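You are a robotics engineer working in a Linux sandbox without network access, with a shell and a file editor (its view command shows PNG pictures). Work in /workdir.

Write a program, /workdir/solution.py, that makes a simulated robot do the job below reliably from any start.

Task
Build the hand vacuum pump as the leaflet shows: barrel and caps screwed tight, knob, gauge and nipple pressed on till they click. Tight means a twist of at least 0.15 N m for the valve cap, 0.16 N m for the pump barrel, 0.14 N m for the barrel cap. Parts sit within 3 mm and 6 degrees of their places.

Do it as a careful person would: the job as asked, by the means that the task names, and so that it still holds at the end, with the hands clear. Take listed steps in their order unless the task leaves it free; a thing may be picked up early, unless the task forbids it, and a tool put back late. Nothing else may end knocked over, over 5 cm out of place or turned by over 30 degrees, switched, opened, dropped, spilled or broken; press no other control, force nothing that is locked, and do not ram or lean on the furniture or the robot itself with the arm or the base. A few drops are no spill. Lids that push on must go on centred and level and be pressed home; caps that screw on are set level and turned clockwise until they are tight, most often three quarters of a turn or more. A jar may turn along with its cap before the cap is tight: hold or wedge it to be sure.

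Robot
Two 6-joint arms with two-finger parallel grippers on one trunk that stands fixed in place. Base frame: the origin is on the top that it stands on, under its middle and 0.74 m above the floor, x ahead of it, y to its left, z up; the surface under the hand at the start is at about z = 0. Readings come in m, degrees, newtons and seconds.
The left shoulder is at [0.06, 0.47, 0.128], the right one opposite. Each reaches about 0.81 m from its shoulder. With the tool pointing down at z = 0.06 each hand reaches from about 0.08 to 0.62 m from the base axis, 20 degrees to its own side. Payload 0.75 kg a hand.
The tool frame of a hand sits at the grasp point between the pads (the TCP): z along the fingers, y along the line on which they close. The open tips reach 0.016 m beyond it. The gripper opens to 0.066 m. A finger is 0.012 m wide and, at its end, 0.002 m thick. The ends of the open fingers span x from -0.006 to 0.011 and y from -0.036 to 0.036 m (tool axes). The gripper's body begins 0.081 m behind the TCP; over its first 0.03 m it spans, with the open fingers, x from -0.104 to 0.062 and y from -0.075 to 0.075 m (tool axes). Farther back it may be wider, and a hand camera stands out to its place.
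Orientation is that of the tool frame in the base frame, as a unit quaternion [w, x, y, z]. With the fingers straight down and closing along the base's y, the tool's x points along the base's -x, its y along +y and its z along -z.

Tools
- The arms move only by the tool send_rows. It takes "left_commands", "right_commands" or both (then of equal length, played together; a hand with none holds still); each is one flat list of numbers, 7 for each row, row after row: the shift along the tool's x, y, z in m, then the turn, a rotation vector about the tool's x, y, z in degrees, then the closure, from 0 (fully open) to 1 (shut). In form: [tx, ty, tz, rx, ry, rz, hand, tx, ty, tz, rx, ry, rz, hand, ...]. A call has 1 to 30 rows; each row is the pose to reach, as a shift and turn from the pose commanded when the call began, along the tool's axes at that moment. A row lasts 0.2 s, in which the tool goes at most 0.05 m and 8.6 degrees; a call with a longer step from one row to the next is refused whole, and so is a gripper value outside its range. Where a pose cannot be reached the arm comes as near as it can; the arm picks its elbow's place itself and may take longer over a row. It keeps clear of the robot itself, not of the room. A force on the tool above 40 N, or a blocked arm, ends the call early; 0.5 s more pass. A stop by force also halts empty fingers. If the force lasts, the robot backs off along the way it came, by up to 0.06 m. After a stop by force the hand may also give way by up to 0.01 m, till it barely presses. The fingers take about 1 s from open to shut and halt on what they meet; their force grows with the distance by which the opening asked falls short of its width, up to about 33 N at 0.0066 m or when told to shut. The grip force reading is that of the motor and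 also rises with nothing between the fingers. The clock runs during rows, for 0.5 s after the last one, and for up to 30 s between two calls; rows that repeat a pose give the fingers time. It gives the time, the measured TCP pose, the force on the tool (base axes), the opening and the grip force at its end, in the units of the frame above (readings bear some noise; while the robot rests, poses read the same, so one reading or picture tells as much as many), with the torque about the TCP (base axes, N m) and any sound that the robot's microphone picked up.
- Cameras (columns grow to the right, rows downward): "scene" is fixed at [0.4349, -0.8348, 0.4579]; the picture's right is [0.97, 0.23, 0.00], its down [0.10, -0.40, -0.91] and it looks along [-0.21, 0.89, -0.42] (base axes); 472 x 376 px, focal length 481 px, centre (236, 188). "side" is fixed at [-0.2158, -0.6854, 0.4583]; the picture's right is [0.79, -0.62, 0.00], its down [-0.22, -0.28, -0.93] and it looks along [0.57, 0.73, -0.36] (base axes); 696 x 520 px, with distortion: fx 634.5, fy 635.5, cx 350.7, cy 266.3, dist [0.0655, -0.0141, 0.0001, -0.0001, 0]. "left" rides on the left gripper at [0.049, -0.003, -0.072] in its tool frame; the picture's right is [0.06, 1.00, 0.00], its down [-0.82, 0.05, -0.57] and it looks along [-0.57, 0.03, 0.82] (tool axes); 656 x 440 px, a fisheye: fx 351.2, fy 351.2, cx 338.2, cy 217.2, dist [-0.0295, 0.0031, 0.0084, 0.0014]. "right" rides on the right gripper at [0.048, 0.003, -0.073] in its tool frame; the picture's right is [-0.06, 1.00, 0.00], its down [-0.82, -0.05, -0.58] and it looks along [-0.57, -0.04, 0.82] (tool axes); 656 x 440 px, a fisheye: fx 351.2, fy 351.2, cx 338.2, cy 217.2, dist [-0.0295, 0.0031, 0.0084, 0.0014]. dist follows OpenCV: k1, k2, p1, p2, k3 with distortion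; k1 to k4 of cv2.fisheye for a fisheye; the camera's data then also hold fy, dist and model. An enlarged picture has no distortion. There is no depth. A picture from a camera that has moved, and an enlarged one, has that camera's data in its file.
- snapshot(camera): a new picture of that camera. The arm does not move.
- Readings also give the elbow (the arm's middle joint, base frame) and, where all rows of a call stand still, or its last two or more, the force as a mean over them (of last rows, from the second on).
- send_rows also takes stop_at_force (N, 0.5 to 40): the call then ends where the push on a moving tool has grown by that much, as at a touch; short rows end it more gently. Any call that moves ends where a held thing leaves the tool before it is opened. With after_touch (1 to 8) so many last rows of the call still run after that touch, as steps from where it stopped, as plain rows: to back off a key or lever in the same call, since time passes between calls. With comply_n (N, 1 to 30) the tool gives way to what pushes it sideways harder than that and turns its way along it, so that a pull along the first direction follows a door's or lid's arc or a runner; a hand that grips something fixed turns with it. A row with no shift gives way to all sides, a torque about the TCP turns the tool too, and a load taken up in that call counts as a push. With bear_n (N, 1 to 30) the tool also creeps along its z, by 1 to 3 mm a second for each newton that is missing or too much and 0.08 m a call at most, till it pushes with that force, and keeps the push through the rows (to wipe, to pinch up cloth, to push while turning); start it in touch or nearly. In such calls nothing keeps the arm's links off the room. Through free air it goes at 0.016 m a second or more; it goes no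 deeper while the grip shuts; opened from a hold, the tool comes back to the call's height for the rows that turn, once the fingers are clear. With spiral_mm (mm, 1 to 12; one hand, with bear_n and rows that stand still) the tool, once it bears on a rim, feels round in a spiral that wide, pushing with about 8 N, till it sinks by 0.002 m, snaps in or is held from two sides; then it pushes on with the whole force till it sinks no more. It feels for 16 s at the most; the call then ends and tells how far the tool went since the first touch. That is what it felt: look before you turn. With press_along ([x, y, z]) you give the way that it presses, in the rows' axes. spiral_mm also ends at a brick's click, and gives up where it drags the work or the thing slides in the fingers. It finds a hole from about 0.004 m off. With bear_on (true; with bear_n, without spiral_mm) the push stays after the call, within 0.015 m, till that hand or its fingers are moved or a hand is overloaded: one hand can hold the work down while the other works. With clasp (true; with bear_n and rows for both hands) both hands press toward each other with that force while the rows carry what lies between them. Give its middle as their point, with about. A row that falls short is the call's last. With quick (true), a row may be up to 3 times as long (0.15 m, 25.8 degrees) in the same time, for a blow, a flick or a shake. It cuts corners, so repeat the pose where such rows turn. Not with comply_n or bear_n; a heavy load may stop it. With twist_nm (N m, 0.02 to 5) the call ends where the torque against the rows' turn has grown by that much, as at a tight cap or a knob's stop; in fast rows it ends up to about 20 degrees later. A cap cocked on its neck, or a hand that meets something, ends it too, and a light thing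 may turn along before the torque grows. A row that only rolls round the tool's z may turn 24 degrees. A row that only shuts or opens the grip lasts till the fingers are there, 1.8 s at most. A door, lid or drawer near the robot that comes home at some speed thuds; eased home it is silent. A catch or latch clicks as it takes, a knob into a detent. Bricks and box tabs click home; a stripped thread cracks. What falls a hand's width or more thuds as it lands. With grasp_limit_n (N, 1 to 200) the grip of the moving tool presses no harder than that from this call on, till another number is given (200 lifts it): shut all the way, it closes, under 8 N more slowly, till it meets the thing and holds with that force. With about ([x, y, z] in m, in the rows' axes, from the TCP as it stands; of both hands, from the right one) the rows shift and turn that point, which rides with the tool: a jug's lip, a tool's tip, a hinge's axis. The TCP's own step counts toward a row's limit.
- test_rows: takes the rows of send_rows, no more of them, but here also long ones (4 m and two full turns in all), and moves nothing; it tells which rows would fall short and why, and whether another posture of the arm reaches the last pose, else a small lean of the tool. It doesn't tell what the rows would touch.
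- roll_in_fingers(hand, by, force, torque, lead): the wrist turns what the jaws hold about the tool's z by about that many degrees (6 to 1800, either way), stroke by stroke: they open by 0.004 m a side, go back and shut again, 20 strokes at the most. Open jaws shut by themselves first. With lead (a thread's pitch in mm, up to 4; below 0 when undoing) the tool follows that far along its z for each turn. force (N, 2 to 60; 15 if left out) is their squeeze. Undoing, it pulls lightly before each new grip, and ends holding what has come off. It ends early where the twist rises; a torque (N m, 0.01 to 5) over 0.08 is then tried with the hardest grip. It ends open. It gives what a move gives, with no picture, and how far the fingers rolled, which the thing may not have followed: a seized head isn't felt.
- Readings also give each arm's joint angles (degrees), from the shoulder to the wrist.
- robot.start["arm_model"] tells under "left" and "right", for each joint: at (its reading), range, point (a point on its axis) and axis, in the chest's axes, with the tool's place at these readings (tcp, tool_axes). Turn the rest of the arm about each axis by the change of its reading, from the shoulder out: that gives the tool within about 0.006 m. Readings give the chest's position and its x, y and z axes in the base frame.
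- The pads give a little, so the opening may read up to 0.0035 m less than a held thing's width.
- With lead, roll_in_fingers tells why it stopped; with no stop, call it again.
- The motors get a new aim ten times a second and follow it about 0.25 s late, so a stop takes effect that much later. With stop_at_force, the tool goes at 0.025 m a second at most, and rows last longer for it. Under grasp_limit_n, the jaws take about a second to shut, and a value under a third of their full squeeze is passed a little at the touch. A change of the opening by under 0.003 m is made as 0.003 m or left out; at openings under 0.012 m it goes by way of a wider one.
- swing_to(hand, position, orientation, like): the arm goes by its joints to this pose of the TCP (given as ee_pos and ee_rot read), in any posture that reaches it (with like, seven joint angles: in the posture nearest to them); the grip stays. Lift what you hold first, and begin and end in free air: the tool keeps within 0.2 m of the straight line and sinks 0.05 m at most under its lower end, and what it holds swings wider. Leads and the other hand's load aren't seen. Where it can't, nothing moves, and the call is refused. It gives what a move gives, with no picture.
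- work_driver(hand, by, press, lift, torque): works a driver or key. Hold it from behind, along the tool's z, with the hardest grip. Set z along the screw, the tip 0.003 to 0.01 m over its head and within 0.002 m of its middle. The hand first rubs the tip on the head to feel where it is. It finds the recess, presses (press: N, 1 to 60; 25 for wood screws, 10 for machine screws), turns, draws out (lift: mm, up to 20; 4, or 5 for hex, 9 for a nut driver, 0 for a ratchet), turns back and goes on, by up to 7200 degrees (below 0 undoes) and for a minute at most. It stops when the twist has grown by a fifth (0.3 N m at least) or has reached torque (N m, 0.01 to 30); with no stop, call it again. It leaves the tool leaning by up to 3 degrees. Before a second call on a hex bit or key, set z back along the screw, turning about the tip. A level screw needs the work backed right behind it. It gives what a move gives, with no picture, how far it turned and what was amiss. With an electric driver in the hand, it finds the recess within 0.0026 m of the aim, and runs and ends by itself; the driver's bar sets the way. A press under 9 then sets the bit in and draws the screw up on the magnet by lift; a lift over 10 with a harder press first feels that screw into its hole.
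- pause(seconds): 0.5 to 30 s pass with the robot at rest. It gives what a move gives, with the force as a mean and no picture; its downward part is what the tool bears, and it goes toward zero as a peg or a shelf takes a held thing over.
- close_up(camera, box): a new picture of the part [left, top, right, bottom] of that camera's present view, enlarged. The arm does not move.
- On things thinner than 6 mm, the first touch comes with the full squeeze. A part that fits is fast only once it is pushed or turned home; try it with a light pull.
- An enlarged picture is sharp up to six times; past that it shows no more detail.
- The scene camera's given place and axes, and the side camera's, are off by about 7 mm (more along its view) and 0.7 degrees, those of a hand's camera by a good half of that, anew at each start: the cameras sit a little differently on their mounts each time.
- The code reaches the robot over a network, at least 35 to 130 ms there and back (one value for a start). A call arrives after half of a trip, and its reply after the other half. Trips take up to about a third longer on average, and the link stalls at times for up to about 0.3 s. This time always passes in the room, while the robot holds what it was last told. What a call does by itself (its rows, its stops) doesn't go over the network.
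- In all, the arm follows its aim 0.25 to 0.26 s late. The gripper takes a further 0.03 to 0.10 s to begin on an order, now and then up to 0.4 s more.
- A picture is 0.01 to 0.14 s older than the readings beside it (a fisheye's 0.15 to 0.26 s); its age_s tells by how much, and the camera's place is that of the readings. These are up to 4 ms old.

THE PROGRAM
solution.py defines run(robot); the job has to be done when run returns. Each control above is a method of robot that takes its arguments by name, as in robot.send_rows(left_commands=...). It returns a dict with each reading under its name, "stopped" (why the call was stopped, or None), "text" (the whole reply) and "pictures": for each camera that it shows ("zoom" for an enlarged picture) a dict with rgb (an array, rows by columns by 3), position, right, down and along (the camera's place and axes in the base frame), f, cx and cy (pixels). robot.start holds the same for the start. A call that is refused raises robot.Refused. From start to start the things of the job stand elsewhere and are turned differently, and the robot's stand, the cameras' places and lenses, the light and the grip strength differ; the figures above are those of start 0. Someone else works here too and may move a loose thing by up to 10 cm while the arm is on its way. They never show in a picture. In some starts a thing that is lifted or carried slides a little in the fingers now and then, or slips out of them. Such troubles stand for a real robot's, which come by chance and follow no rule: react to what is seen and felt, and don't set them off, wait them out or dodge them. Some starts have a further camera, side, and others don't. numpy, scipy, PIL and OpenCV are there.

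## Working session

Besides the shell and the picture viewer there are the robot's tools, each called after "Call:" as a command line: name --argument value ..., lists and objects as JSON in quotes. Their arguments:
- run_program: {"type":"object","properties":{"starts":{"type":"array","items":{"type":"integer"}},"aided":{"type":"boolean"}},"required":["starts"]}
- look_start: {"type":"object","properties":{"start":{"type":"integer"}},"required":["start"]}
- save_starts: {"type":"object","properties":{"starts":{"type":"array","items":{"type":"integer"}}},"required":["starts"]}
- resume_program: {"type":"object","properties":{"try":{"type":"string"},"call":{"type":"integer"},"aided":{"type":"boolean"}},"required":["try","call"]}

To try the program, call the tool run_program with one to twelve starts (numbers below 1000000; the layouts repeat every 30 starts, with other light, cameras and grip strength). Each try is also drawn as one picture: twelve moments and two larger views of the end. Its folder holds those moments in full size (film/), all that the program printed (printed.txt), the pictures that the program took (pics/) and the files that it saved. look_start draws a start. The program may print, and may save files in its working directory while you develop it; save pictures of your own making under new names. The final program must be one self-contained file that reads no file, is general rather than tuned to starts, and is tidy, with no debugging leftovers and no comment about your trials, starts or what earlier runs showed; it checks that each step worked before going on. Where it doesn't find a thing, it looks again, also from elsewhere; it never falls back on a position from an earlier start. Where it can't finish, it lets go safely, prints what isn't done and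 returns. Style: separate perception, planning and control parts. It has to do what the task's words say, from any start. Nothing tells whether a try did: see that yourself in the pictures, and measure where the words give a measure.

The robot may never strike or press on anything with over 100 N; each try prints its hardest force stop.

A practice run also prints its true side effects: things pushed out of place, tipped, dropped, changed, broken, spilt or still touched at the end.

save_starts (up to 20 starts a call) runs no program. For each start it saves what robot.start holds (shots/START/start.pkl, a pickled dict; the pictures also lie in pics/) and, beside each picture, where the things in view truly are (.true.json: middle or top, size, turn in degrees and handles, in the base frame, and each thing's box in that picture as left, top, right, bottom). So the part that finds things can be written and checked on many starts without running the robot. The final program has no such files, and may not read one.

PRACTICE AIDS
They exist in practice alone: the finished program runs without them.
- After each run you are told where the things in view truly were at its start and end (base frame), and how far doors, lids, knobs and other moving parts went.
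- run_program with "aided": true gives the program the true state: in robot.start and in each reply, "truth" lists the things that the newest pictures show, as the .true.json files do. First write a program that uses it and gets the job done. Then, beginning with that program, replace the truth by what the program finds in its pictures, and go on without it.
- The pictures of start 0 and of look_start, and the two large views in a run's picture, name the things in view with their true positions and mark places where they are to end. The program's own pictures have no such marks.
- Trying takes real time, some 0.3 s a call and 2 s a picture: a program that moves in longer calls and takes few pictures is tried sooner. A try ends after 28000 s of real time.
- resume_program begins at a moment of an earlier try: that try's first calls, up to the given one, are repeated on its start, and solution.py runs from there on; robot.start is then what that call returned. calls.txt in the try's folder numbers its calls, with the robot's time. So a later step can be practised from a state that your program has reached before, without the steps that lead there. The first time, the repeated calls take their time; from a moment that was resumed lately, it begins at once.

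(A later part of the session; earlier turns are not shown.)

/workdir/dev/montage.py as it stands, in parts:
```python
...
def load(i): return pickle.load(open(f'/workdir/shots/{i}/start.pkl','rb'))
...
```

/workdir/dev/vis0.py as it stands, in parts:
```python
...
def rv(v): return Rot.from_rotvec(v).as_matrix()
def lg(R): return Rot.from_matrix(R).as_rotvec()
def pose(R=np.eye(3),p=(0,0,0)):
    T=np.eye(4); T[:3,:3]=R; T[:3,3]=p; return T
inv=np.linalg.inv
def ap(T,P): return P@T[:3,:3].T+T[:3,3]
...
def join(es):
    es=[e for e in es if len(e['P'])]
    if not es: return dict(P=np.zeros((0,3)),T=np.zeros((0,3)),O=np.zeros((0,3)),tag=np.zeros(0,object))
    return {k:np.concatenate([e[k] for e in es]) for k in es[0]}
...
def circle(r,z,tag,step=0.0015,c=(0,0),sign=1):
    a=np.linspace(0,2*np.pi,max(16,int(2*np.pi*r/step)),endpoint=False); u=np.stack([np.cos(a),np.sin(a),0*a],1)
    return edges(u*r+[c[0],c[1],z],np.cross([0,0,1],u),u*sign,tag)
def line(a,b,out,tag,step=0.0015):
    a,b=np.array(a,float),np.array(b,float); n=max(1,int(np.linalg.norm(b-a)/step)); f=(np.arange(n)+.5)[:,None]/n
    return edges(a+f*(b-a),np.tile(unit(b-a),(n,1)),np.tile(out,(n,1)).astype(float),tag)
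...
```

View /workdir/start0/pics/000_scene.png

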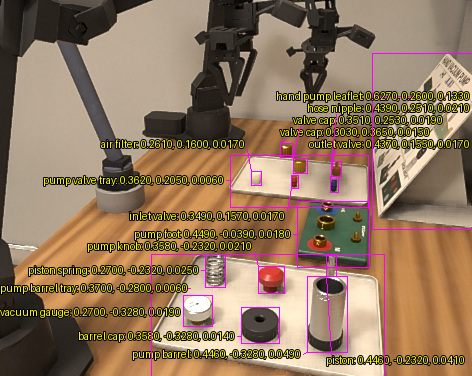

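View /workdir/start0/pics/000_right.png

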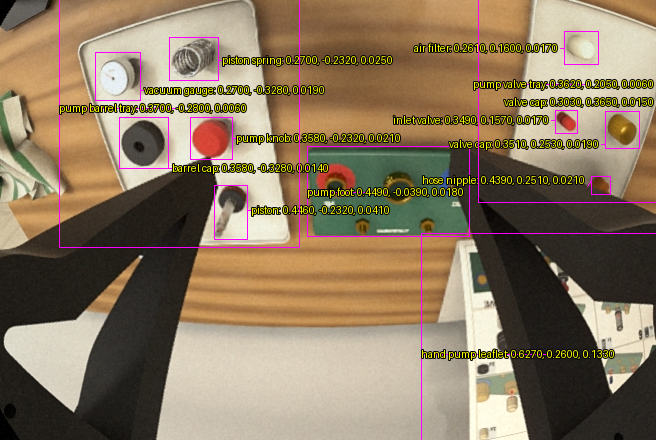

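```bash
cd /workdir; cat > dev/c2.py <<'E'
import sys; sys.path.insert(0,'dev')
from vis0 import *; from kin import Kin,J6
from scipy.optimize import least_squares
np.set_printoptions(precision=2,suppress=True,linewidth=200,floatmode='fixed',sign=' ')
D=pickle.load(open('dev/kin_data.pkl','rb'))
def grav(K,q):
    p,R,J,A,P=K.fk(q)
    # point masses: elbow, wrist, gripper
    pts=[(P[2],1.0,2),(P[4],0.6,3),(p-R[:,2]*0.11,0.8,6)]
    t=np.zeros(6)
    for c,m,n in pts:
        for i in range(n): t[i]+=np.cross(c-P[i],[0,0,-9.81*m])@A[i]
    return t
for s in D:
  dd=[d for d in D[s] if d['n']>100]
  K=dd[0]['K']
  for d in dd: d['qq']=K.ik(d['tool'][:3,3],d['tool'][:3,:3],d['q']); d['g']=grav(K,d['qq'])
  for mode in('off','off+sag','off+sag+gain'):
    def res(x,show=False):
        out=[]
        for d in dd:
            q=d['qq']+x[:6]
            if 'sag' in mode: q=q+d['g']*x[12:18]
            if 'gain' in mode: q=q+(d['qq']-dd[0]['qq'])*x[24:30]
            p,R=K.fk(q)[:2]; C=pose(R,p)@inv(d['tool'])@d['read']@pose(rv(x[9:12]),x[6:9])
            W=pose(rv([0,0,x[20]]),[x[18],x[19],0]); Tt=W@d['true']
            f=np.array([0.344,-0.006,0.02]); E=C@inv(Tt)
            out.append(np.r_[(ap(E,f)-f)/0.0004,lg(E[:3,:3])/np.radians(.2)])
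        if show: return np.array(out)*[.4,.4,.4,.2,.2,.2]
        return np.r_[np.ravel(out),x[:6]/.04,x[6:9]/.004,x[9:12]/.007,x[12:18]/.01,x[18:20]/.0005,x[20]/.008,x[21:24],x[24:]/.02]
    r=least_squares(res,np.zeros(30),loss='soft_l1',x_scale=.01); x=r.x; R=res(x,True)
    print(s,mode,len(dd),'rms',np.sqrt((R**2).mean(0)),'\n  dq',np.degrees(x[:6]),'mount',x[6:9]*1e3,np.degrees(x[9:12]),'sag',np.degrees(x[12:18]),'W',x[18:20]*1e3,np.degrees(x[20]),'gain',x[24:]*100)
  print('g range',np.min([d['g'] for d in dd],0),np.max([d['g'] for d in dd],0))
E
python dev/c2.py
```

```text
left off 11 rms [ 0.60  0.28  0.41  0.19  0.13  0.08] 
  dq [-0.44 -0.09  0.34  1.39 -0.13  3.11] mount [ 1.28  0.77 -2.91] [-0.39 -0.22 -0.26] sag [ 0.00  0.00  0.00  0.00  0.00 -0.00] W [ 0.00 -0.04] -0.06916663333030962 gain [ 0.00  0.00  0.00  0.00  0.00  0.00]
left off+sag 11 rms [ 0.50  0.20  0.34  0.18  0.13  0.08] 
  dq [-0.41 -0.60  2.57  1.38 -0.08  3.07] mount [ 1.29  0.82 -2.98] [-0.39 -0.23 -0.27] sag [-0.00  0.07 -0.58  0.05 -0.16  0.00] W [ 0.01 -0.03] -0.135563865085543 gain [ 0.00  0.00  0.00  0.00  0.00  0.00]
left off+sag+gain 11 rms [ 0.36  0.15  0.37  0.18  0.14  0.07] 
  dq [-0.43 -1.25  1.68  1.40  0.11  3.10] mount [ 1.14  0.23 -2.00] [-0.38 -0.21 -0.25] sag [ 0.00  0.13 -0.41  0.01 -0.13  0.00] W [ 0.01 -0.01] -0.11552764055136501 gain [ 0.61 -0.07  0.47 -0.13 -0.01  0.07]
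g range [ 0.00  6.71  3.80 -0.17 -0.01 -0.00] [ 0.00  9.36  4.11  0.01  0.18  0.00]
right off 38 rms [ 0.22  0.40  0.32  0.18  0.15  0.17] 
  dq [-0.39 -0.35  0.54  1.83 -0.95 -0.73] mount [ 5.08  0.96 -1.34] [ 0.09  0.26  0.10] sag [ 0.00  0.00  0.00 -0.00 -0.00 -0.00] W [-0.02  0.74] 0.37552283984088963 gain [ 0.00  0.00  0.00  0.00  0.00  0.00]
right off+sag 38 rms [ 0.24  0.35  0.29  0.17  0.16  0.17] 
  dq [-0.42 -0.90  0.73  1.82 -1.00 -0.69] mount [ 5.06  0.72 -1.12] [ 0.08  0.26  0.10] sag [ 0.00  0.04  0.00  0.26 -0.04  0.00] W [-0.03  0.50] 0.2970742695586367 gain [ 0.00  0.00  0.00  0.00  0.00  0.00]
right off+sag+gain 38 rms [ 0.23  0.34  0.27  0.18  0.17  0.13] 
  dq [-0.49 -0.89  1.11  1.82 -1.07 -0.69] mount [ 5.12  0.12 -0.20] [ 0.08  0.25  0.09] sag [ 0.00  0.01  0.00  0.90 -0.13  0.00] W [-0.01  0.17] 0.1633275510198814 gain [ 0.51  0.31 -0.10  0.47 -0.14 -0.10]
g range [ 0.00  6.72  3.47 -0.28 -0.22 -0.00] [  0.00  10.48   4.26   0.42   0.19   0.00]
```

```bash
cd /workdir; python - <<'E'
import pickle,numpy as np
np.set_printoptions(precision=4,suppress=True,linewidth=200)
L=pickle.load(open('runs/007_start10/log.pkl','rb'))
s=L[0][2]
for side in('left','right'):
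    m=s['arm_model'][side]
    for k,v in m.items(): print(side,k,v)
print(L[5][2]['text']); print({k:v for k,v in L[5][2].items() if k!='text'})
print(s['pictures']['right'])
E
cat dev/e3.py; cat runs/007_start10/calls.txt | head -5
```

```text
left at [36.8, -5.81, 0.0, 77.17, 0.05, 109.72, 36.73]
left range [[-175.0, 175.0], [-104.0, 70.0], [0.0, 0.0], [2.0, 178.0], [-175.0, 175.0], [-105.0, 126.0], [-175.0, 175.0]]
left point [[0.06, 0.47, -0.048], [0.06, 0.47, 0.0], [0.06, 0.47, 0.0], [0.0831, 0.4527, 0.3045], [0.2349, 0.3392, 0.3684], [0.3107, 0.2825, 0.4004], [0.3091, 0.2836, 0.2957]]
left axis [[0.0, 0.0, -1.0], [0.599, 0.8008, 0.0], [0.0, 0.0, 0.0], [0.599, 0.8008, 0.0], [-0.7588, 0.5675, -0.3196], [0.5992, 0.8006, -0.0009], [0.0157, -0.0106, 0.9998]]
left slides [False, False, False, False, False, False, False]
left tcp [0.3077, 0.2846, 0.2007]
left tool_axes [[-0.9999, 0.0006, 0.0149], [0.0008, 0.9999, 0.0106], [-0.0149, 0.0106, -0.9998]]
right at [56.3, 41.37, 0.0, 29.35, 0.04, 110.73, 55.73]
right range [[-175.0, 175.0], [-104.0, 70.0], [0.0, 0.0], [2.0, 178.0], [-175.0, 175.0], [-105.0, 126.0], [-175.0, 175.0]]
right point [[0.06, -0.47, -0.048], [0.06, -0.47, 0.0], [0.06, -0.47, 0.0], [0.1948, -0.2679, 0.1858], [0.2995, -0.1108, 0.2519], [0.3519, -0.0323, 0.2849], [0.3504, -0.0344, 0.1802]]
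right axis [[0.0, 0.0, 1.0], [-0.832, 0.5548, 0.0], [0.0, 0.0, 0.0], [-0.832, 0.5548, 0.0], [0.5237, 0.7853, 0.3303], [-0.8321, 0.5546, 0.0007], [-0.0146, -0.0207, -0.9997]]
right slides [False, False, False, False, False, False, False]
right tcp [0.3491, -0.0364, 0.0852]
right tool_axes [[-0.9999, -0.0094, 0.014], [-0.0097, 0.9997, -0.0205], [-0.0138, -0.0207, -0.9997]]
time_s: 5.4
left_ee_pos: [0.3078, 0.2846, 0.3285]
left_ee_rot: [-0.007, 0.0, 1.0, 0.005]
left_force: [1.8, -0.3, 1.0]
left_mean force: [1.46, -1.7, 1.71]
left_torque: [0.08, 0.07, 0.08]
left_gripper_width: 0.066
left_grasp_force: 0.1
left_joint angles: [36.8, -5.8, 0.0, 77.2, 0.1, 109.6, 36.7]
left_elbow: [0.0831, 0.4531, 0.433]
right_ee_pos: [0.224, -0.0297, 0.0868]
right_ee_rot: [0.007, -0.38, 0.925, 0.003]
right_force: [0.4, -0.4, 1.4]
right_mean force: [0.01, -0.81, 1.14]
right_torque: [0.09, -0.08, -0.02]
right_gripper_width: 0.066
right_grasp_force: 0.0
right_joint angles: [69.7, 25.0, 0.0, 82.2, -0.3, 72.1, 25.0]
right_elbow: [0.123, -0.3012, 0.375]
right joints allow a turn about the tool's z of: [150.0, -200.0]
chest position: [0.0001, 0.0, 0.1278]
chest axes: [[1.0, 0.0, 0.0], [0.0, 1.0, 0.0], [0.0, 0.0, 1.0]]
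{'stopped': None, 'time_s': 5.4, 'left_ee_pos': [0.3078, 0.2846, 0.3285], 'left_ee_rot': [-0.007, 0.0, 1.0, 0.005], 'left_force': [1.8, -0.3, 1.0], 'left_mean force': [1.46, -1.7, 1.71], 'left_torque': [0.08, 0.07, 0.08], 'left_gripper_width': 0.066, 'left_grasp_force': 0.1, 'left_joint angles': [36.8, -5.8, 0.0, 77.2, 0.1, 109.6, 36.7], 'left_elbow': [0.0831, 0.4531, 0.433], 'right_ee_pos': [0.224, -0.0297, 0.0868], 'right_ee_rot': [0.007, -0.38, 0.925, 0.003], 'right_force': [0.4, -0.4, 1.4], 'right_mean force': [0.01, -0.81, 1.14], 'right_torque': [0.09, -0.08, -0.02], 'right_gripper_width': 0.066, 'right_grasp_force': 0.0, 'right_joint angles': [69.7, 25.0, 0.0, 82.2, -0.3, 72.1, 25.0], 'right_elbow': [0.123, -0.3012, 0.375], "right joints allow a turn about the tool's z of": [150.0, -200.0], 'chest position': [0.0001, 0.0, 0.1278], 'chest axes': [[1.0, 0.0, 0.0], [0.0, 1.0, 0.0], [0.0, 0.0, 1.0]], 'pictures': {}, 'real': 0.3948540687561035, 'cmd': ('right', array([ 0.22 , -0.03 ,  0.083]), array([[-0.7071, -0.7071,  0.    ],
       [-0.7071,  0.7071,  0.    ],
       [ 0.    ,  0.    , -1.    ]]))}
{'position': array([ 0.302 , -0.032 ,  0.2866]), 'right': array([ 0.0488,  0.9986, -0.0217]), 'down': array([ 0.8248, -0.0281,  0.5648]), 'along': array([ 0.5634, -0.0456, -0.8249]), 'f': 351.2, 'cx': 338.2, 'cy': 217.2, 'fy': 351.2, 'dist': array([-0.0295,  0.0031,  0.0084,  0.0014]), 'model': 'fisheye', 'age_s': 0.21}
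def main(r):
    a=A(r,'right')
    a.go([0.3,-0.05,0.2],ori(0))
    P=np.array([0.22,-0.03,0.08])
    a.go(P,ori(45))
    r.tag='centre'
    a.go(P+[0,0,0.003],hold=0)
    r.tag='zero'
    for i in range(12): a.go(hold=0)
    r.tag='pause'
    for i in range(5): r.pause(seconds=1); r.log[-1][2]['cmd']=('right',a.p,a.R)
    r.tag='zero10'
    for i in range(8): a.go(hold=10)
    r.tag='ramp'
    for i in range(16): a.go(a.p-[0,0,0.002],hold=0)
    r.tag='updown'
    for i in range(10): a.go(a.p+[0,0,0.02*(-1)**i],step=0.005,hold=5)
    r.tag='updown_f'
    for i in range(10): a.go(a.p+[0,0,0.02*(-1)**i],step=0.005,hold=0,stop_at_force=35)
1 1.2 s send_rows
2 3.1 s send_rows
3 3.9 s send_rows
4 4.6 s send_rows
5 5.4 s send_rows
```

```bash
cd /workdir; cat > dev/x_base.py <<'E'
import numpy as np, cv2, pickle, time, traceback
from scipy.spatial.transform import Rotation as Rot
np.set_printoptions(precision=2,suppress=True,linewidth=200,floatmode='fixed',sign=' ')
inv=np.linalg.inv
def rv(v): return cv2.Rodrigues(np.asarray(v,float))[0]
def lg(R): return Rot.from_matrix(R).as_rotvec()
def pose(R=np.eye(3),p=(0,0,0)):
    T=np.eye(4); T[:3,:3]=R; T[:3,3]=p; return T
def orth(R):
    U,_,V=np.linalg.svd(R); return U@V
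DOWN=np.diag([-1.,1,-1])
def quat2R(q): return Rot.from_quat([q[1],q[2],q[3],q[0]]).as_matrix()
def ori(yaw=0,pitch=0,roll=0):
    return rv([0,0,np.radians(yaw)])@rv([0,np.radians(-pitch),0])@rv([np.radians(roll),0,0])@DOWN
def at(p,*o): return pose(ori(*o),p)
def up(T,d): return pose(p=(0,0,d))@T
def between(A,B,f): return pose(A[:3,:3]@rv(lg(A[:3,:3].T@B[:3,:3])*f),A[:3,3]+(B[:3,3]-A[:3,3])*f)
J6=[0,1,3,4,5,6]
class Log:
    def __init__(s,robot):
        s.r=robot; s.start=robot.start; s.Refused=robot.Refused; s.log=[('start',{},s.strip(robot.start),None)]; s.last=robot.start; s.tag=None; s.f=open('notes.txt','w')
    def strip(s,r):
        o={k:v for k,v in r.items() if k!='pictures'}
        o['pictures']={c:{k:v for k,v in p.items() if k!='rgb'} for c,p in r.get('pictures',{}).items()}
        return o
    def note(s,*a): print(f'[{len(s.log)-1}]',*a,file=s.f,flush=True)
    def __getattr__(s,n):
        f=getattr(s.r,n)
        def g(**k):
            t=time.time(); r=f(**k); o=s.strip(r); o['real']=time.time()-t; s.log.append((n,k,o,s.tag))
            if 'left_ee_pos' in r: s.last=r
            extra=[l for l in r['text'].split('\n') if l and not l.startswith(('time_s','left_','right_','chest','left j','right j'))]
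            if extra and n not in('snapshot','close_up'): s.note(n,'>>',' | '.join(extra))
            return r
        return g
    def dump(s): pickle.dump(s.log,open('log.pkl','wb'))
class Chain:
    def __init__(s,start,side):
        m=start['arm_model'][side]; c=np.array(start['chest position'])
        s.at=np.radians(m['at'])[J6]; s.pt=np.array(m['point'])[J6]+c; ax=np.array(m['axis'])[J6]; s.ax=ax/np.linalg.norm(ax,axis=1)[:,None]
        s.tcp=np.array(m['tcp'])+c; s.R0=orth(np.array(m['tool_axes']).T)
    def fk(s,q,jac=False):
        R=np.eye(3); t=np.zeros(3); A=[];P=[]
        for i in range(6):
            A.append(R@s.ax[i]); P.append(R@s.pt[i]+t)
            Q=rv(s.ax[i]*(q[i]-s.at[i])); t=t+R@(s.pt[i]-Q@s.pt[i]); R=R@Q
        T=pose(R@s.R0,R@s.tcp+t)
        return (T,np.vstack([np.cross(A,T[:3,3]-np.array(P)).T,np.array(A).T])) if jac else T
    def ik(s,T,q):
        q=q.copy()
        for i in range(40):
            F,J=s.fk(q,True); e=np.r_[T[:3,3]-F[:3,3],lg(T[:3,:3]@F[:3,:3].T)]
            if abs(e).max()<1e-6: return q
            d=np.linalg.solve(J.T@J+1e-7*np.eye(6),J.T@e); q+=d*min(1,.3/abs(d).max())
        raise RuntimeError(f'unreachable {T[:3,3]}')
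BAND=np.radians([.35,.6,.45,.25,.25,.35])
class Arm:
    def __init__(s,r,side,dq):
        s.r=r; s.s=side; s.K=Chain(r.start,side); s.dq=np.radians(dq); s.g=1-r.start[side+'_gripper_width']/.066 ; s.cmd=s.read(); s.band=BAND.copy(); s.mid=np.zeros(6)
        s.g=float(np.clip(s.g,0,1))
    def get(s,k): return np.array(s.r.last[s.s+'_'+k])
    def read(s): return pose(quat2R(s.get('ee_rot')),s.get('ee_pos'))
    def q(s): return s.K.ik(s.read(),np.radians(s.get('joint angles'))[J6])
    def true(s): return s.K.fk(s.q()+s.dq)
    def rows(s,Ts,gs=None,**k):
        out=[]
        for i,T in enumerate(Ts):
            D=inv(s.cmd)@T; out+=[*D[:3,3],*np.degrees(lg(D[:3,:3])),s.g if gs is None else gs[i]]
        r=s.r.send_rows(**{s.s+'_commands':[float(x) for x in out]},**k); s.cmd=Ts[-1]
        s.r.log[-1][2]['cmd']=(s.s,s.cmd.copy()); s.r.log[-1][2]['true']=s.true()
        return r
    def anchor(s):
        s.cmd=s.read()
    def go(s,T,g=None,step=.03,hold=0,**k):
        if g is not None: s.g=g
        G=s.K.fk(s.K.ik(T,s.q())-s.dq+s.mid); D=inv(s.cmd)@G
        n=int(max(1,np.ceil(np.linalg.norm(D[:3,3])/step),np.ceil(np.degrees(np.linalg.norm(lg(D[:3,:3])))/8)))
        Ts=[between(s.cmd,G,(i+1)/n) for i in range(n)]+[G]*hold
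        for i in range(0,len(Ts),30): r=s.rows(Ts[i:i+30],**k)
        return r
    def glide(s,T,step=.004,hold=2,relax=True,frac=1.,**k):
        q=s.q()+s.dq; A=s.K.fk(q); D=inv(A)@T
        n=int(np.clip(np.ceil(max(np.linalg.norm(D[:3,3]),np.linalg.norm(lg(D[:3,:3]))*.1)/step),1,26)); qs=[q]
        for i in range(n): qs.append(s.K.ik(between(A,T,(i+1)/n),qs[-1]))
        qs=np.array(qs); d=np.diff(qs,axis=0); sg=np.clip(d*n/np.radians(.04),-1,1)
        C=list(qs[1:]-s.dq+s.mid+sg*s.band*frac); C+=[C[-1]]*hold
        if relax: C.append(qs[-1]-s.dq+s.mid)
        r=s.rows([s.K.fk(c) for c in C],**k); s.last_sg=sg[-1]; s.qerr=s.q()+s.dq-qs[-1]
        return r
    def err(s,T):
        A=s.true(); return np.r_[(A[:3,3]-T[:3,3])*1000,np.degrees(lg(A[:3,:3]@T[:3,:3].T))]
    def settle(s,T,n=3,tol=.5):
        for i in range(n):
            s.glide(T); e=s.err(T); s.r.note('  settle',s.s,e,'sg',s.last_sg.round().astype(int),np.degrees(s.qerr))
            if abs(e).max()<tol: break
    def grip(s,g,n=1,**k):
        s.g=g; r=s.rows([s.cmd]*n,**k); s.r.note('grip',s.s,g,'w',s.get('gripper_width')*1000,'f',s.get('grasp_force')); return r
    def state(s,t=''):
        T=s.true(); s.r.note(t,s.s,T[:3,3]*1000,'F',s.get('force'),'M',s.get('torque'),'w',round(float(s.get('gripper_width'))*1000,1))
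    def snap(s,tag=None):
        s.r.tag=tag; p=s.r.snapshot(camera=s.s)['pictures'][s.s]; s.r.tag=None; return p
DQ=dict(left=[-.44,-.09,.34,1.39,-.13,3.11],right=[-.39,-.35,.54,1.83,-.95,-.73])
def truth(r,name):
    return [t for t in r.snapshot(camera='scene')['truth']+r.snapshot(camera='side')['truth'] if t['name']==name]
def run(robot):
    L=Log(robot)
    try: main(L)
    except Exception: L.note(traceback.format_exc())
    finally: L.dump()
E
cat > dev/x1.py <<'E'
def main(r):
    a=Arm(r,'right',DQ['right']); l=Arm(r,'left',DQ['left'])
    Fo=pose(rv([0,0,np.radians(-7)]),[0.344,-0.006,0])
    B=(Fo@[0,.019,0,1])[:3]
    a.go(at([.3,-.05,.2],0))
    rng=np.random.default_rng(0)
    for i in range(6):
        T=at(B+[0,0,.09]+rng.uniform(-.03,.03,3)*[2,2,1],83+rng.uniform(-30,30)); a.go(T); r.note('go',a.err(T)); a.settle(T,4,.3)
    T=at(B+[0,0,.075],83); a.go(T,g=0.2); a.settle(T); a.snap('pre')
    T=at(B+[0,0,.037],83); a.glide(T); r.note('down',a.err(T)); a.settle(T); a.snap('at')
    a.grip(1); a.state('gripped'); a.snap('gripped')
    a.glide(up(T,.02)); a.state('lift'); r.note(truth(r,'pump foot')); a.snap('lifted')
    T2=at([.23,-.02,.057],83); a.glide(T2,step=.01); a.state('moved'); r.note(truth(r,'pump foot'))
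    a.glide(up(T2,-.021)); a.state('down'); a.grip(.2); a.glide(up(T2,.05)); r.note(truth(r,'pump foot'))
E
cat dev/x_base.py dev/x1.py > solution.py
```

```text
(no output)
```

Call:
run_program --starts '[10]' --aided true

```text
start 10: the program ran to its end; ended at 8 s after 6 calls; force stops 0; side effects: none; picture: runs/009_start10/film.png
truly, at the start (base frame, m): pump foot middle [0.344, -0.006, 0.018], turned -7.0 degrees; air filter middle [0.267, 0.214, 0.017], turned -91.0 degrees; inlet valve middle [0.355, 0.213, 0.017], turned -91.0 degrees; outlet valve middle [0.443, 0.212, 0.017], turned -91.0 degrees; piston spring middle [0.27, -0.182, 0.025], turned -90.0 degrees; piston middle [0.446, -0.182, 0.041], turned -90.0 degrees; valve cap middle [0.326, 0.462, 0.015], turned -173.0 degrees; valve cap middle [0.356, 0.309, 0.019], turned -91.0 degrees; pump barrel middle [0.446, -0.278, 0.049], turned -90.0 degrees; barrel cap middle [0.358, -0.278, 0.014], turned -90.0 degrees; pump knob middle [0.358, -0.182, 0.021], turned -90.0 degrees; vacuum gauge middle [0.27, -0.278, 0.019], turned -90.0 degrees; hose nipple middle [0.444, 0.308, 0.021], turned -91.0 degrees; pump barrel tray middle [0.37, -0.23, 0.006], turned -90.0 degrees; pump valve tray middle [0.368, 0.261, 0.006], turned -91.0 degrees; hand pump leaflet middle [0.627, 0.31, 0.133], turned -90.0 degrees
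truly, at the end (base frame, m): pump foot middle [0.344, -0.006, 0.018], turned -7.0 degrees; air filter middle [0.267, 0.214, 0.017], turned -91.0 degrees; inlet valve middle [0.355, 0.213, 0.017], turned -91.0 degrees; outlet valve middle [0.443, 0.212, 0.017], turned -91.0 degrees; piston spring middle [0.27, -0.182, 0.025], turned -90.0 degrees; piston middle [0.446, -0.182, 0.041], turned -90.0 degrees; valve cap middle [0.326, 0.462, 0.015], turned -173.0 degrees; valve cap middle [0.356, 0.309, 0.019], turned -91.0 degrees; pump barrel middle [0.446, -0.278, 0.049], turned -90.0 degrees; barrel cap middle [0.358, -0.278, 0.014], turned -90.0 degrees; pump knob middle [0.358, -0.182, 0.021], turned -90.0 degrees; vacuum gauge middle [0.27, -0.278, 0.019], turned -90.0 degrees; hose nipple middle [0.444, 0.308, 0.021], turned -91.0 degrees; pump barrel tray middle [0.37, -0.23, 0.006], turned -90.0 degrees; pump valve tray middle [0.368, 0.261, 0.006], turned -91.0 degrees; hand pump leaflet middle [0.627, 0.31, 0.133], turned -90.0 degrees
```

```bash
cd /workdir; cat runs/009_start10/notes.txt
```

```text
[2] go [-2.99  0.47  2.06 -0.01  0.02  0.11]
[3]   settle right [ 0.65  0.38 -1.53 -0.00  0.01  0.21] sg [-1  1 -1  0 -1 -1] [-0.04  0.25 -0.17  0.01 -0.08 -0.25]
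[4]   settle right [ 0.24 -0.11 -1.54 -0.21  0.17  0.01] sg [ 1 -1  1  0  1  1] [-0.04  0.32 -0.30  0.03  0.24 -0.05]
[5]   settle right [ 0.85  0.67 -2.33  0.04 -0.08 -0.15] sg [ 1 -1  1 -1 -1  1] [-0.02  0.29 -0.09 -0.05 -0.29  0.14]
[6]   settle right [-0.17 -0.82 -1.67 -0.41  0.07  0.11] sg [ 0 -1  1  1  1 -1] [ 0.03  0.22 -0.07 -0.17  0.24 -0.06]
[6] Traceback (most recent call last):
  File "solution.py", line 107, in run
    try: main(L)
         ~~~~^^^
  File "solution.py", line 117, in main
    T=at(B+[0,0,.09]+rng.uniform(-.03,.03,3)*[2,2,1],83+rng.uniform(-30,30)); a.go(T); r.note('go',a.err(T)); a.settle(T,4,.3)
                                                                              ~~~~^^^
  File "solution.py", line 76, in go
    G=s.K.fk(s.K.ik(T,s.q())-s.dq+s.mid); D=inv(s.cmd)@G
             ~~~~~~^^^^^^^^^
  File "solution.py", line 55, in ik
    raise RuntimeError(f'unreachable {T[:3,3]}')
RuntimeError: unreachable [ 0.38  0.06  0.10]
```

```bash
cd /workdir; cat > dev/x2.py <<'E'
def main(r):
    a=Arm(r,'right',DQ['right'])
    rng=np.random.default_rng(0); out=[]
    for P in([.3,-.25,.16],[.22,0,.1],[.28,0.03,.13]):
        a.go(at(P,50)); q0=a.q(); c=q0.copy()
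        for i in range(50):
            amp=np.radians([1,1.5,1.5,1,1,1])*(1.3 if i<30 else 1.)
            c1=q0+rng.uniform(-1,1,6)*amp; n=[1,3,6][i%3]; hold=2
            qb=a.q()
            a.rows([a.K.fk(c+(c1-c)*(k+1)/n) for k in range(n)]+[a.K.fk(c1)]*hold)
            out.append((P,n,c.copy(),c1.copy(),qb,a.q(),a.get('force'))); c=c1
    pickle.dump(out,open('fric.pkl','wb'))
E
cat dev/x_base.py dev/x2.py > solution.py
```

```text
(no output)
```

Call:
run_program --starts '[10]'

```text
start 10: the program ran to its end; ended at 247 s after 153 calls; force stops 0; side effects: none; picture: runs/010_start10/film.png
truly, at the start (base frame, m): pump foot middle [0.344, -0.006, 0.018], turned -7.0 degrees; air filter middle [0.267, 0.214, 0.017], turned -91.0 degrees; inlet valve middle [0.355, 0.213, 0.017], turned -91.0 degrees; outlet valve middle [0.443, 0.212, 0.017], turned -91.0 degrees; piston spring middle [0.27, -0.182, 0.025], turned -90.0 degrees; piston middle [0.446, -0.182, 0.041], turned -90.0 degrees; valve cap middle [0.326, 0.462, 0.015], turned -173.0 degrees; valve cap middle [0.356, 0.309, 0.019], turned -91.0 degrees; pump barrel middle [0.446, -0.278, 0.049], turned -90.0 degrees; barrel cap middle [0.358, -0.278, 0.014], turned -90.0 degrees; pump knob middle [0.358, -0.182, 0.021], turned -90.0 degrees; vacuum gauge middle [0.27, -0.278, 0.019], turned -90.0 degrees; hose nipple middle [0.444, 0.308, 0.021], turned -91.0 degrees; pump barrel tray middle [0.37, -0.23, 0.006], turned -90.0 degrees; pump valve tray middle [0.368, 0.261, 0.006], turned -91.0 degrees; hand pump leaflet middle [0.627, 0.31, 0.133], turned -90.0 degrees
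truly, at the end (base frame, m): pump foot middle [0.344, -0.006, 0.018], turned -7.0 degrees; air filter middle [0.267, 0.214, 0.017], turned -91.0 degrees; inlet valve middle [0.355, 0.213, 0.017], turned -91.0 degrees; outlet valve middle [0.443, 0.212, 0.017], turned -91.0 degrees; piston spring middle [0.27, -0.182, 0.025], turned -90.0 degrees; piston middle [0.446, -0.182, 0.041], turned -90.0 degrees; valve cap middle [0.326, 0.462, 0.015], turned -173.0 degrees; valve cap middle [0.356, 0.309, 0.019], turned -91.0 degrees; pump barrel middle [0.446, -0.278, 0.049], turned -90.0 degrees; barrel cap middle [0.358, -0.278, 0.014], turned -90.0 degrees; pump knob middle [0.358, -0.182, 0.021], turned -90.0 degrees; vacuum gauge middle [0.27, -0.278, 0.019], turned -90.0 degrees; hose nipple middle [0.444, 0.308, 0.021], turned -91.0 degrees; pump valve tray middle [0.368, 0.261, 0.006], turned -91.0 degrees; pump barrel tray middle [0.37, -0.23, 0.006], turned -90.0 degrees; hand pump leaflet middle [0.627, 0.31, 0.133], turned -90.0 degrees
```

```bash
cd /workdir; cat > dev/plot.py <<'E'
import numpy as np,cv2
COL=[(200,0,0),(0,150,0),(0,0,220),(0,160,200),(200,0,200),(0,0,0)]
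def scatter(x,y,c=None,xr=None,yr=None,size=(300,240),title='',line=False):
    x,y=np.array(x,float),np.array(y,float); xr=xr or(x.min(),x.max()+1e-9); yr=yr or(y.min(),y.max()+1e-9); W,H=size
    im=np.full((H,W,3),255,np.uint8); f=lambda a,b:(int(10+(a-xr[0])/(xr[1]-xr[0])*(W-20)),int(H-10-(b-yr[0])/(yr[1]-yr[0])*(H-30)))
    cv2.line(im,f(xr[0],0),f(xr[1],0),(190,)*3); cv2.line(im,f(0,yr[0]),f(0,yr[1]),(190,)*3); cv2.rectangle(im,(0,0),(W-1,H-1),(120,)*3)
    for i in range(len(x)):
        cv2.circle(im,f(x[i],y[i]),2,COL[0 if c is None else int(c[i])%6],-1)
    cv2.putText(im,f'{title} x{xr[0]:.3g}..{xr[1]:.3g} y{yr[0]:.3g}..{yr[1]:.3g}',(4,13),0,.38,(0,0,0)); return im
E
python - <<'E'
import sys; sys.path.insert(0,'dev')
from plot import *; import pickle
D=pickle.load(open('runs/010_start10/fric.pkl','rb'))
c1=np.degrees([d[3] for d in D]); qb=np.degrees([d[4] for d in D]); qa=np.degrees([d[5] for d in D]); n=np.array([d[1] for d in D])
ims=[]
for col in(np.arange(150)//50,np.searchsorted([1,3,6],n)):
  ims.append(np.hstack([scatter((c1-qb)[:,j],(c1-qa)[:,j],col,(-3,3),(-1.3,1.3),(230,260),f'j{j}') for j in range(6)]))
cv2.imwrite('dev/img/a.png',np.vstack(ims))
E
```

```text
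(no output)
```

View /workdir/dev/img/a.png

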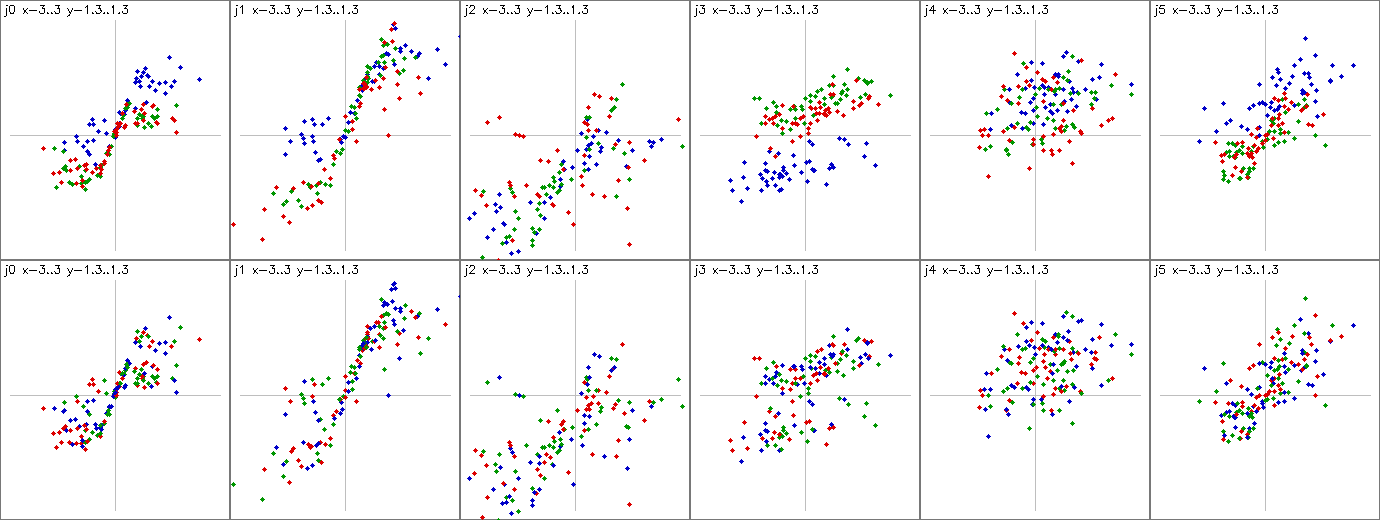

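```bash
cd /workdir; python - <<'E'
import sys; sys.path.insert(0,'dev')
from plot import *; import pickle
np.set_printoptions(precision=2,suppress=True,linewidth=200,floatmode='fixed',sign=' ')
D=pickle.load(open('runs/010_start10/fric.pkl','rb'))
c0=np.degrees([d[2] for d in D]);c1=np.degrees([d[3] for d in D]); qb=np.degrees([d[4] for d in D]); qa=np.degrees([d[5] for d in D]); n=np.array([d[1] for d in D])
lag=c1-qa; mv=qa-qb
for k in range(3):
    s=slice(k*50+1,k*50+50); print('posture',qa[s].mean(0))
    R=[]
    for j in range(6):
        X=np.c_[np.ones(49),np.tanh(mv[s]/.1),(c1-c0)[s],np.arange(49)/49]
        b=np.linalg.lstsq(X,lag[s,j],rcond=None)[0]; r=lag[s,j]-X@b; R.append(r); print(j,b[:1],b[1:7],b[7:13],b[13:],'%.2f'%r.std())
    print(np.corrcoef(R))
E
```

```text
posture [ 42.81  -4.59 109.40  -0.63  75.66  -7.42]
0 [ 0.30] [ 0.19  0.10 -0.02  0.05  0.03 -0.06] [ 0.11 -0.09  0.02  0.03 -0.00  0.06] [-0.01] 0.12
1 [ 0.44] [ 0.04  0.33 -0.03  0.01 -0.30  0.03] [ 0.05  0.07  0.03 -0.03  0.21 -0.01] [-0.01] 0.13
2 [-0.51] [ 0.02  0.05  0.36  0.04  0.19 -0.08] [-0.02 -0.02  0.03 -0.03 -0.12  0.05] [-0.19] 0.18
3 [-0.34] [ 0.01 -0.08 -0.00  0.01 -0.05 -0.02] [ 0.01  0.05 -0.01  0.10  0.04  0.00] [-0.10] 0.12
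4 [ 0.38] [-0.01  0.03  0.16 -0.06 -0.11 -0.01] [ 0.03  0.03 -0.04  0.07  0.16 -0.02] [ 0.09] 0.15
5 [ 0.42] [-0.09  0.08 -0.07  0.04 -0.01  0.03] [ 0.01 -0.05  0.05 -0.04 -0.01  0.15] [ 0.11] 0.16
[[ 1.00 -0.15  0.06 -0.12 -0.29  0.37]
 [-0.15  1.00 -0.35 -0.01  0.19 -0.08]
 [ 0.06 -0.35  1.00 -0.06 -0.65  0.11]
 [-0.12 -0.01 -0.06  1.00  0.12 -0.59]
 [-0.29  0.19 -0.65  0.12  1.00 -0.14]
 [ 0.37 -0.08  0.11 -0.59 -0.14  1.00]]
posture [71.73 29.30 72.66 -2.42 79.17 21.83]
0 [-0.14] [ 0.26  0.04  0.02  0.10  0.08 -0.11] [ 0.07  0.02 -0.05 -0.07 -0.10  0.09] [ 0.07] 0.14
1 [ 0.14] [ 0.02  0.19  0.23  0.06  0.23 -0.07] [-0.01  0.33 -0.08 -0.00 -0.22  0.01] [ 0.15] 0.26
2 [-0.68] [ 0.18  0.13  0.09 -0.18  0.03 -0.03] [-0.11 -0.10  0.21  0.09 -0.10  0.09] [ 0.24] 0.24
3 [ 0.39] [ 0.04 -0.06 -0.04  0.04  0.00  0.06] [-0.02  0.02  0.03  0.08  0.01 -0.05] [ 0.00] 0.10
4 [ 0.39] [-0.05 -0.04  0.14  0.26 -0.03  0.03] [ 0.02  0.03 -0.02 -0.13  0.19 -0.02] [-0.22] 0.19
5 [-0.13] [-0.02  0.06  0.08  0.15  0.03  0.07] [-0.05  0.01 -0.03 -0.11  0.01  0.15] [ 0.04] 0.13
[[ 1.00 -0.04 -0.01 -0.02  0.16  0.20]
 [-0.04  1.00 -0.43  0.07  0.42  0.10]
 [-0.01 -0.43  1.00 -0.33 -0.62  0.01]
 [-0.02  0.07 -0.33  1.00  0.40 -0.39]
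 [ 0.16  0.42 -0.62  0.40  1.00 -0.05]
 [ 0.20  0.10  0.01 -0.39 -0.05  1.00]]
posture [67.08 42.08 44.41 -2.50 94.89 17.11]
0 [-0.09] [ 0.16 -0.04 -0.10  0.10 -0.07 -0.04] [ 0.13 -0.02  0.03 -0.11  0.00  0.10] [-0.01] 0.13
1 [-0.23] [-0.05  0.41  0.03 -0.14 -0.21 -0.03] [ 0.08  0.23  0.01  0.14  0.16 -0.00] [ 0.51] 0.34
2 [-0.25] [ 0.23  0.02  0.11  0.28  0.35  0.11] [-0.10 -0.07  0.12 -0.32 -0.33 -0.03] [-0.51] 0.41
3 [ 0.17] [ 0.01  0.03 -0.00 -0.04 -0.00  0.02] [ 0.01  0.03  0.01  0.15  0.01 -0.08] [ 0.13] 0.10
4 [ 0.10] [-0.09 -0.05  0.05 -0.11 -0.26 -0.13] [ 0.05  0.06  0.00  0.15  0.24  0.10] [ 0.23] 0.22
5 [ 0.03] [ 0.05 -0.01 -0.03  0.10  0.02  0.04] [-0.03 -0.03  0.02 -0.12 -0.05  0.25] [-0.05] 0.14
[[ 1.00  0.19 -0.20 -0.31  0.24  0.00]
 [ 0.19  1.00 -0.55 -0.15  0.63 -0.15]
 [-0.20 -0.55  1.00  0.18 -0.83  0.37]
 [-0.31 -0.15  0.18  1.00 -0.19 -0.27]
 [ 0.24  0.63 -0.83 -0.19  1.00 -0.34]
 [ 0.00 -0.15  0.37 -0.27 -0.34  1.00]]
```

```bash
cd /workdir; python - <<'E'
s=open('dev/x_base.py').read()
s=s.replace("BAND=np.radians([.35,.6,.45,.25,.25,.35])","BAND=np.radians([.33,.62,.42,.1,.1,.22])")
old=s[s.index("    def rows(s,Ts"):s.index("    def anchor(s)")]
new='''    def rows(s,Ts,gs=None,learn=.6,**k):
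        out=[]; q=s.q(); c=q
        for i,T in enumerate(Ts):
            D=inv(s.cmd)@T; out+=[*D[:3,3],*np.degrees(lg(D[:3,:3])),s.g if gs is None else gs[i]]
            c=s.K.ik(T,c); q=np.clip(q,c-s.band,c+s.band)
        r=s.r.send_rows(**{s.s+'_commands':[float(x) for x in out]},**k); s.cmd=Ts[-1]
        s.r.log[-1][2]['cmd']=(s.s,s.cmd.copy()); s.r.log[-1][2]['true']=s.true()
        if r['stopped']: s.r.note('STOP',r['stopped']); s.cmd=s.read()
        elif learn: s.cmd=s.K.fk(c+learn*(s.q()-q))
        return r
'''
s=s.replace(old,new)
s=s.replace("for i in range(0,len(Ts),30): r=s.rows(Ts[i:i+30],**k)","r=s.rows(Ts[:30],**k)\n        if n>30: return s.go(T,g,step,hold,**k)")
s=s.replace("s.g=g; r=s.rows([s.cmd]*n,**k)","s.g=g; r=s.rows([s.cmd]*n,learn=0,**k)")
open('dev/x_base.py','w').write(s)
s=open('dev/x1.py').read()
s=s.replace("at(B+[0,0,.09]+rng.uniform(-.03,.03,3)*[2,2,1],83","at(np.array([.22,-.02,.08])+rng.uniform(-.03,.03,3)*[2,2,1],53").replace("a.go([.3,-.05,.2]","a.go([.25,-.05,.2]")
open('dev/x1.py','w').write(s)
E
cat dev/x_base.py dev/x1.py > solution.py
```

```text
(no output)
```

Call:
run_program --starts '[10]' --aided true

```text
start 10: the program ran to its end; ended at 74 s after 54 calls; force stops 0; side effects: none; picture: runs/011_start10/film.png
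truly, at the start (base frame, m): pump foot middle [0.344, -0.006, 0.018], turned -7.0 degrees; air filter middle [0.267, 0.214, 0.017], turned -91.0 degrees; inlet valve middle [0.355, 0.213, 0.017], turned -91.0 degrees; outlet valve middle [0.443, 0.212, 0.017], turned -91.0 degrees; piston spring middle [0.27, -0.182, 0.025], turned -90.0 degrees; piston middle [0.446, -0.182, 0.041], turned -90.0 degrees; valve cap middle [0.326, 0.462, 0.015], turned -173.0 degrees; valve cap middle [0.356, 0.309, 0.019], turned -91.0 degrees; pump barrel middle [0.446, -0.278, 0.049], turned -90.0 degrees; barrel cap middle [0.358, -0.278, 0.014], turned -90.0 degrees; pump knob middle [0.358, -0.182, 0.021], turned -90.0 degrees; vacuum gauge middle [0.27, -0.278, 0.019], turned -90.0 degrees; hose nipple middle [0.444, 0.308, 0.021], turned -91.0 degrees; pump barrel tray middle [0.37, -0.23, 0.006], turned -90.0 degrees; pump valve tray middle [0.368, 0.261, 0.006], turned -91.0 degrees; hand pump leaflet middle [0.627, 0.31, 0.133], turned -90.0 degrees
truly, at the end (base frame, m): pump foot middle [0.344, -0.006, 0.018], turned -7.0 degrees; air filter middle [0.267, 0.214, 0.017], turned -91.0 degrees; inlet valve middle [0.355, 0.213, 0.017], turned -91.0 degrees; outlet valve middle [0.443, 0.212, 0.017], turned -91.0 degrees; piston spring middle [0.27, -0.182, 0.025], turned -90.0 degrees; piston middle [0.446, -0.182, 0.041], turned -90.0 degrees; valve cap middle [0.326, 0.462, 0.015], turned -173.0 degrees; valve cap middle [0.356, 0.309, 0.019], turned -91.0 degrees; pump barrel middle [0.446, -0.278, 0.049], turned -90.0 degrees; barrel cap middle [0.358, -0.278, 0.014], turned -90.0 degrees; pump knob middle [0.358, -0.182, 0.021], turned -90.0 degrees; vacuum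 gauge middle [0.27, -0.278, 0.019], turned -90.0 degrees; hose nipple middle [0.444, 0.308, 0.021], turned -91.0 degrees; pump barrel tray middle [0.37, -0.23, 0.006], turned -90.0 degrees; pump valve tray middle [0.368, 0.261, 0.006], turned -91.0 degrees; hand pump leaflet middle [0.627, 0.31, 0.133], turned -90.0 degrees
```

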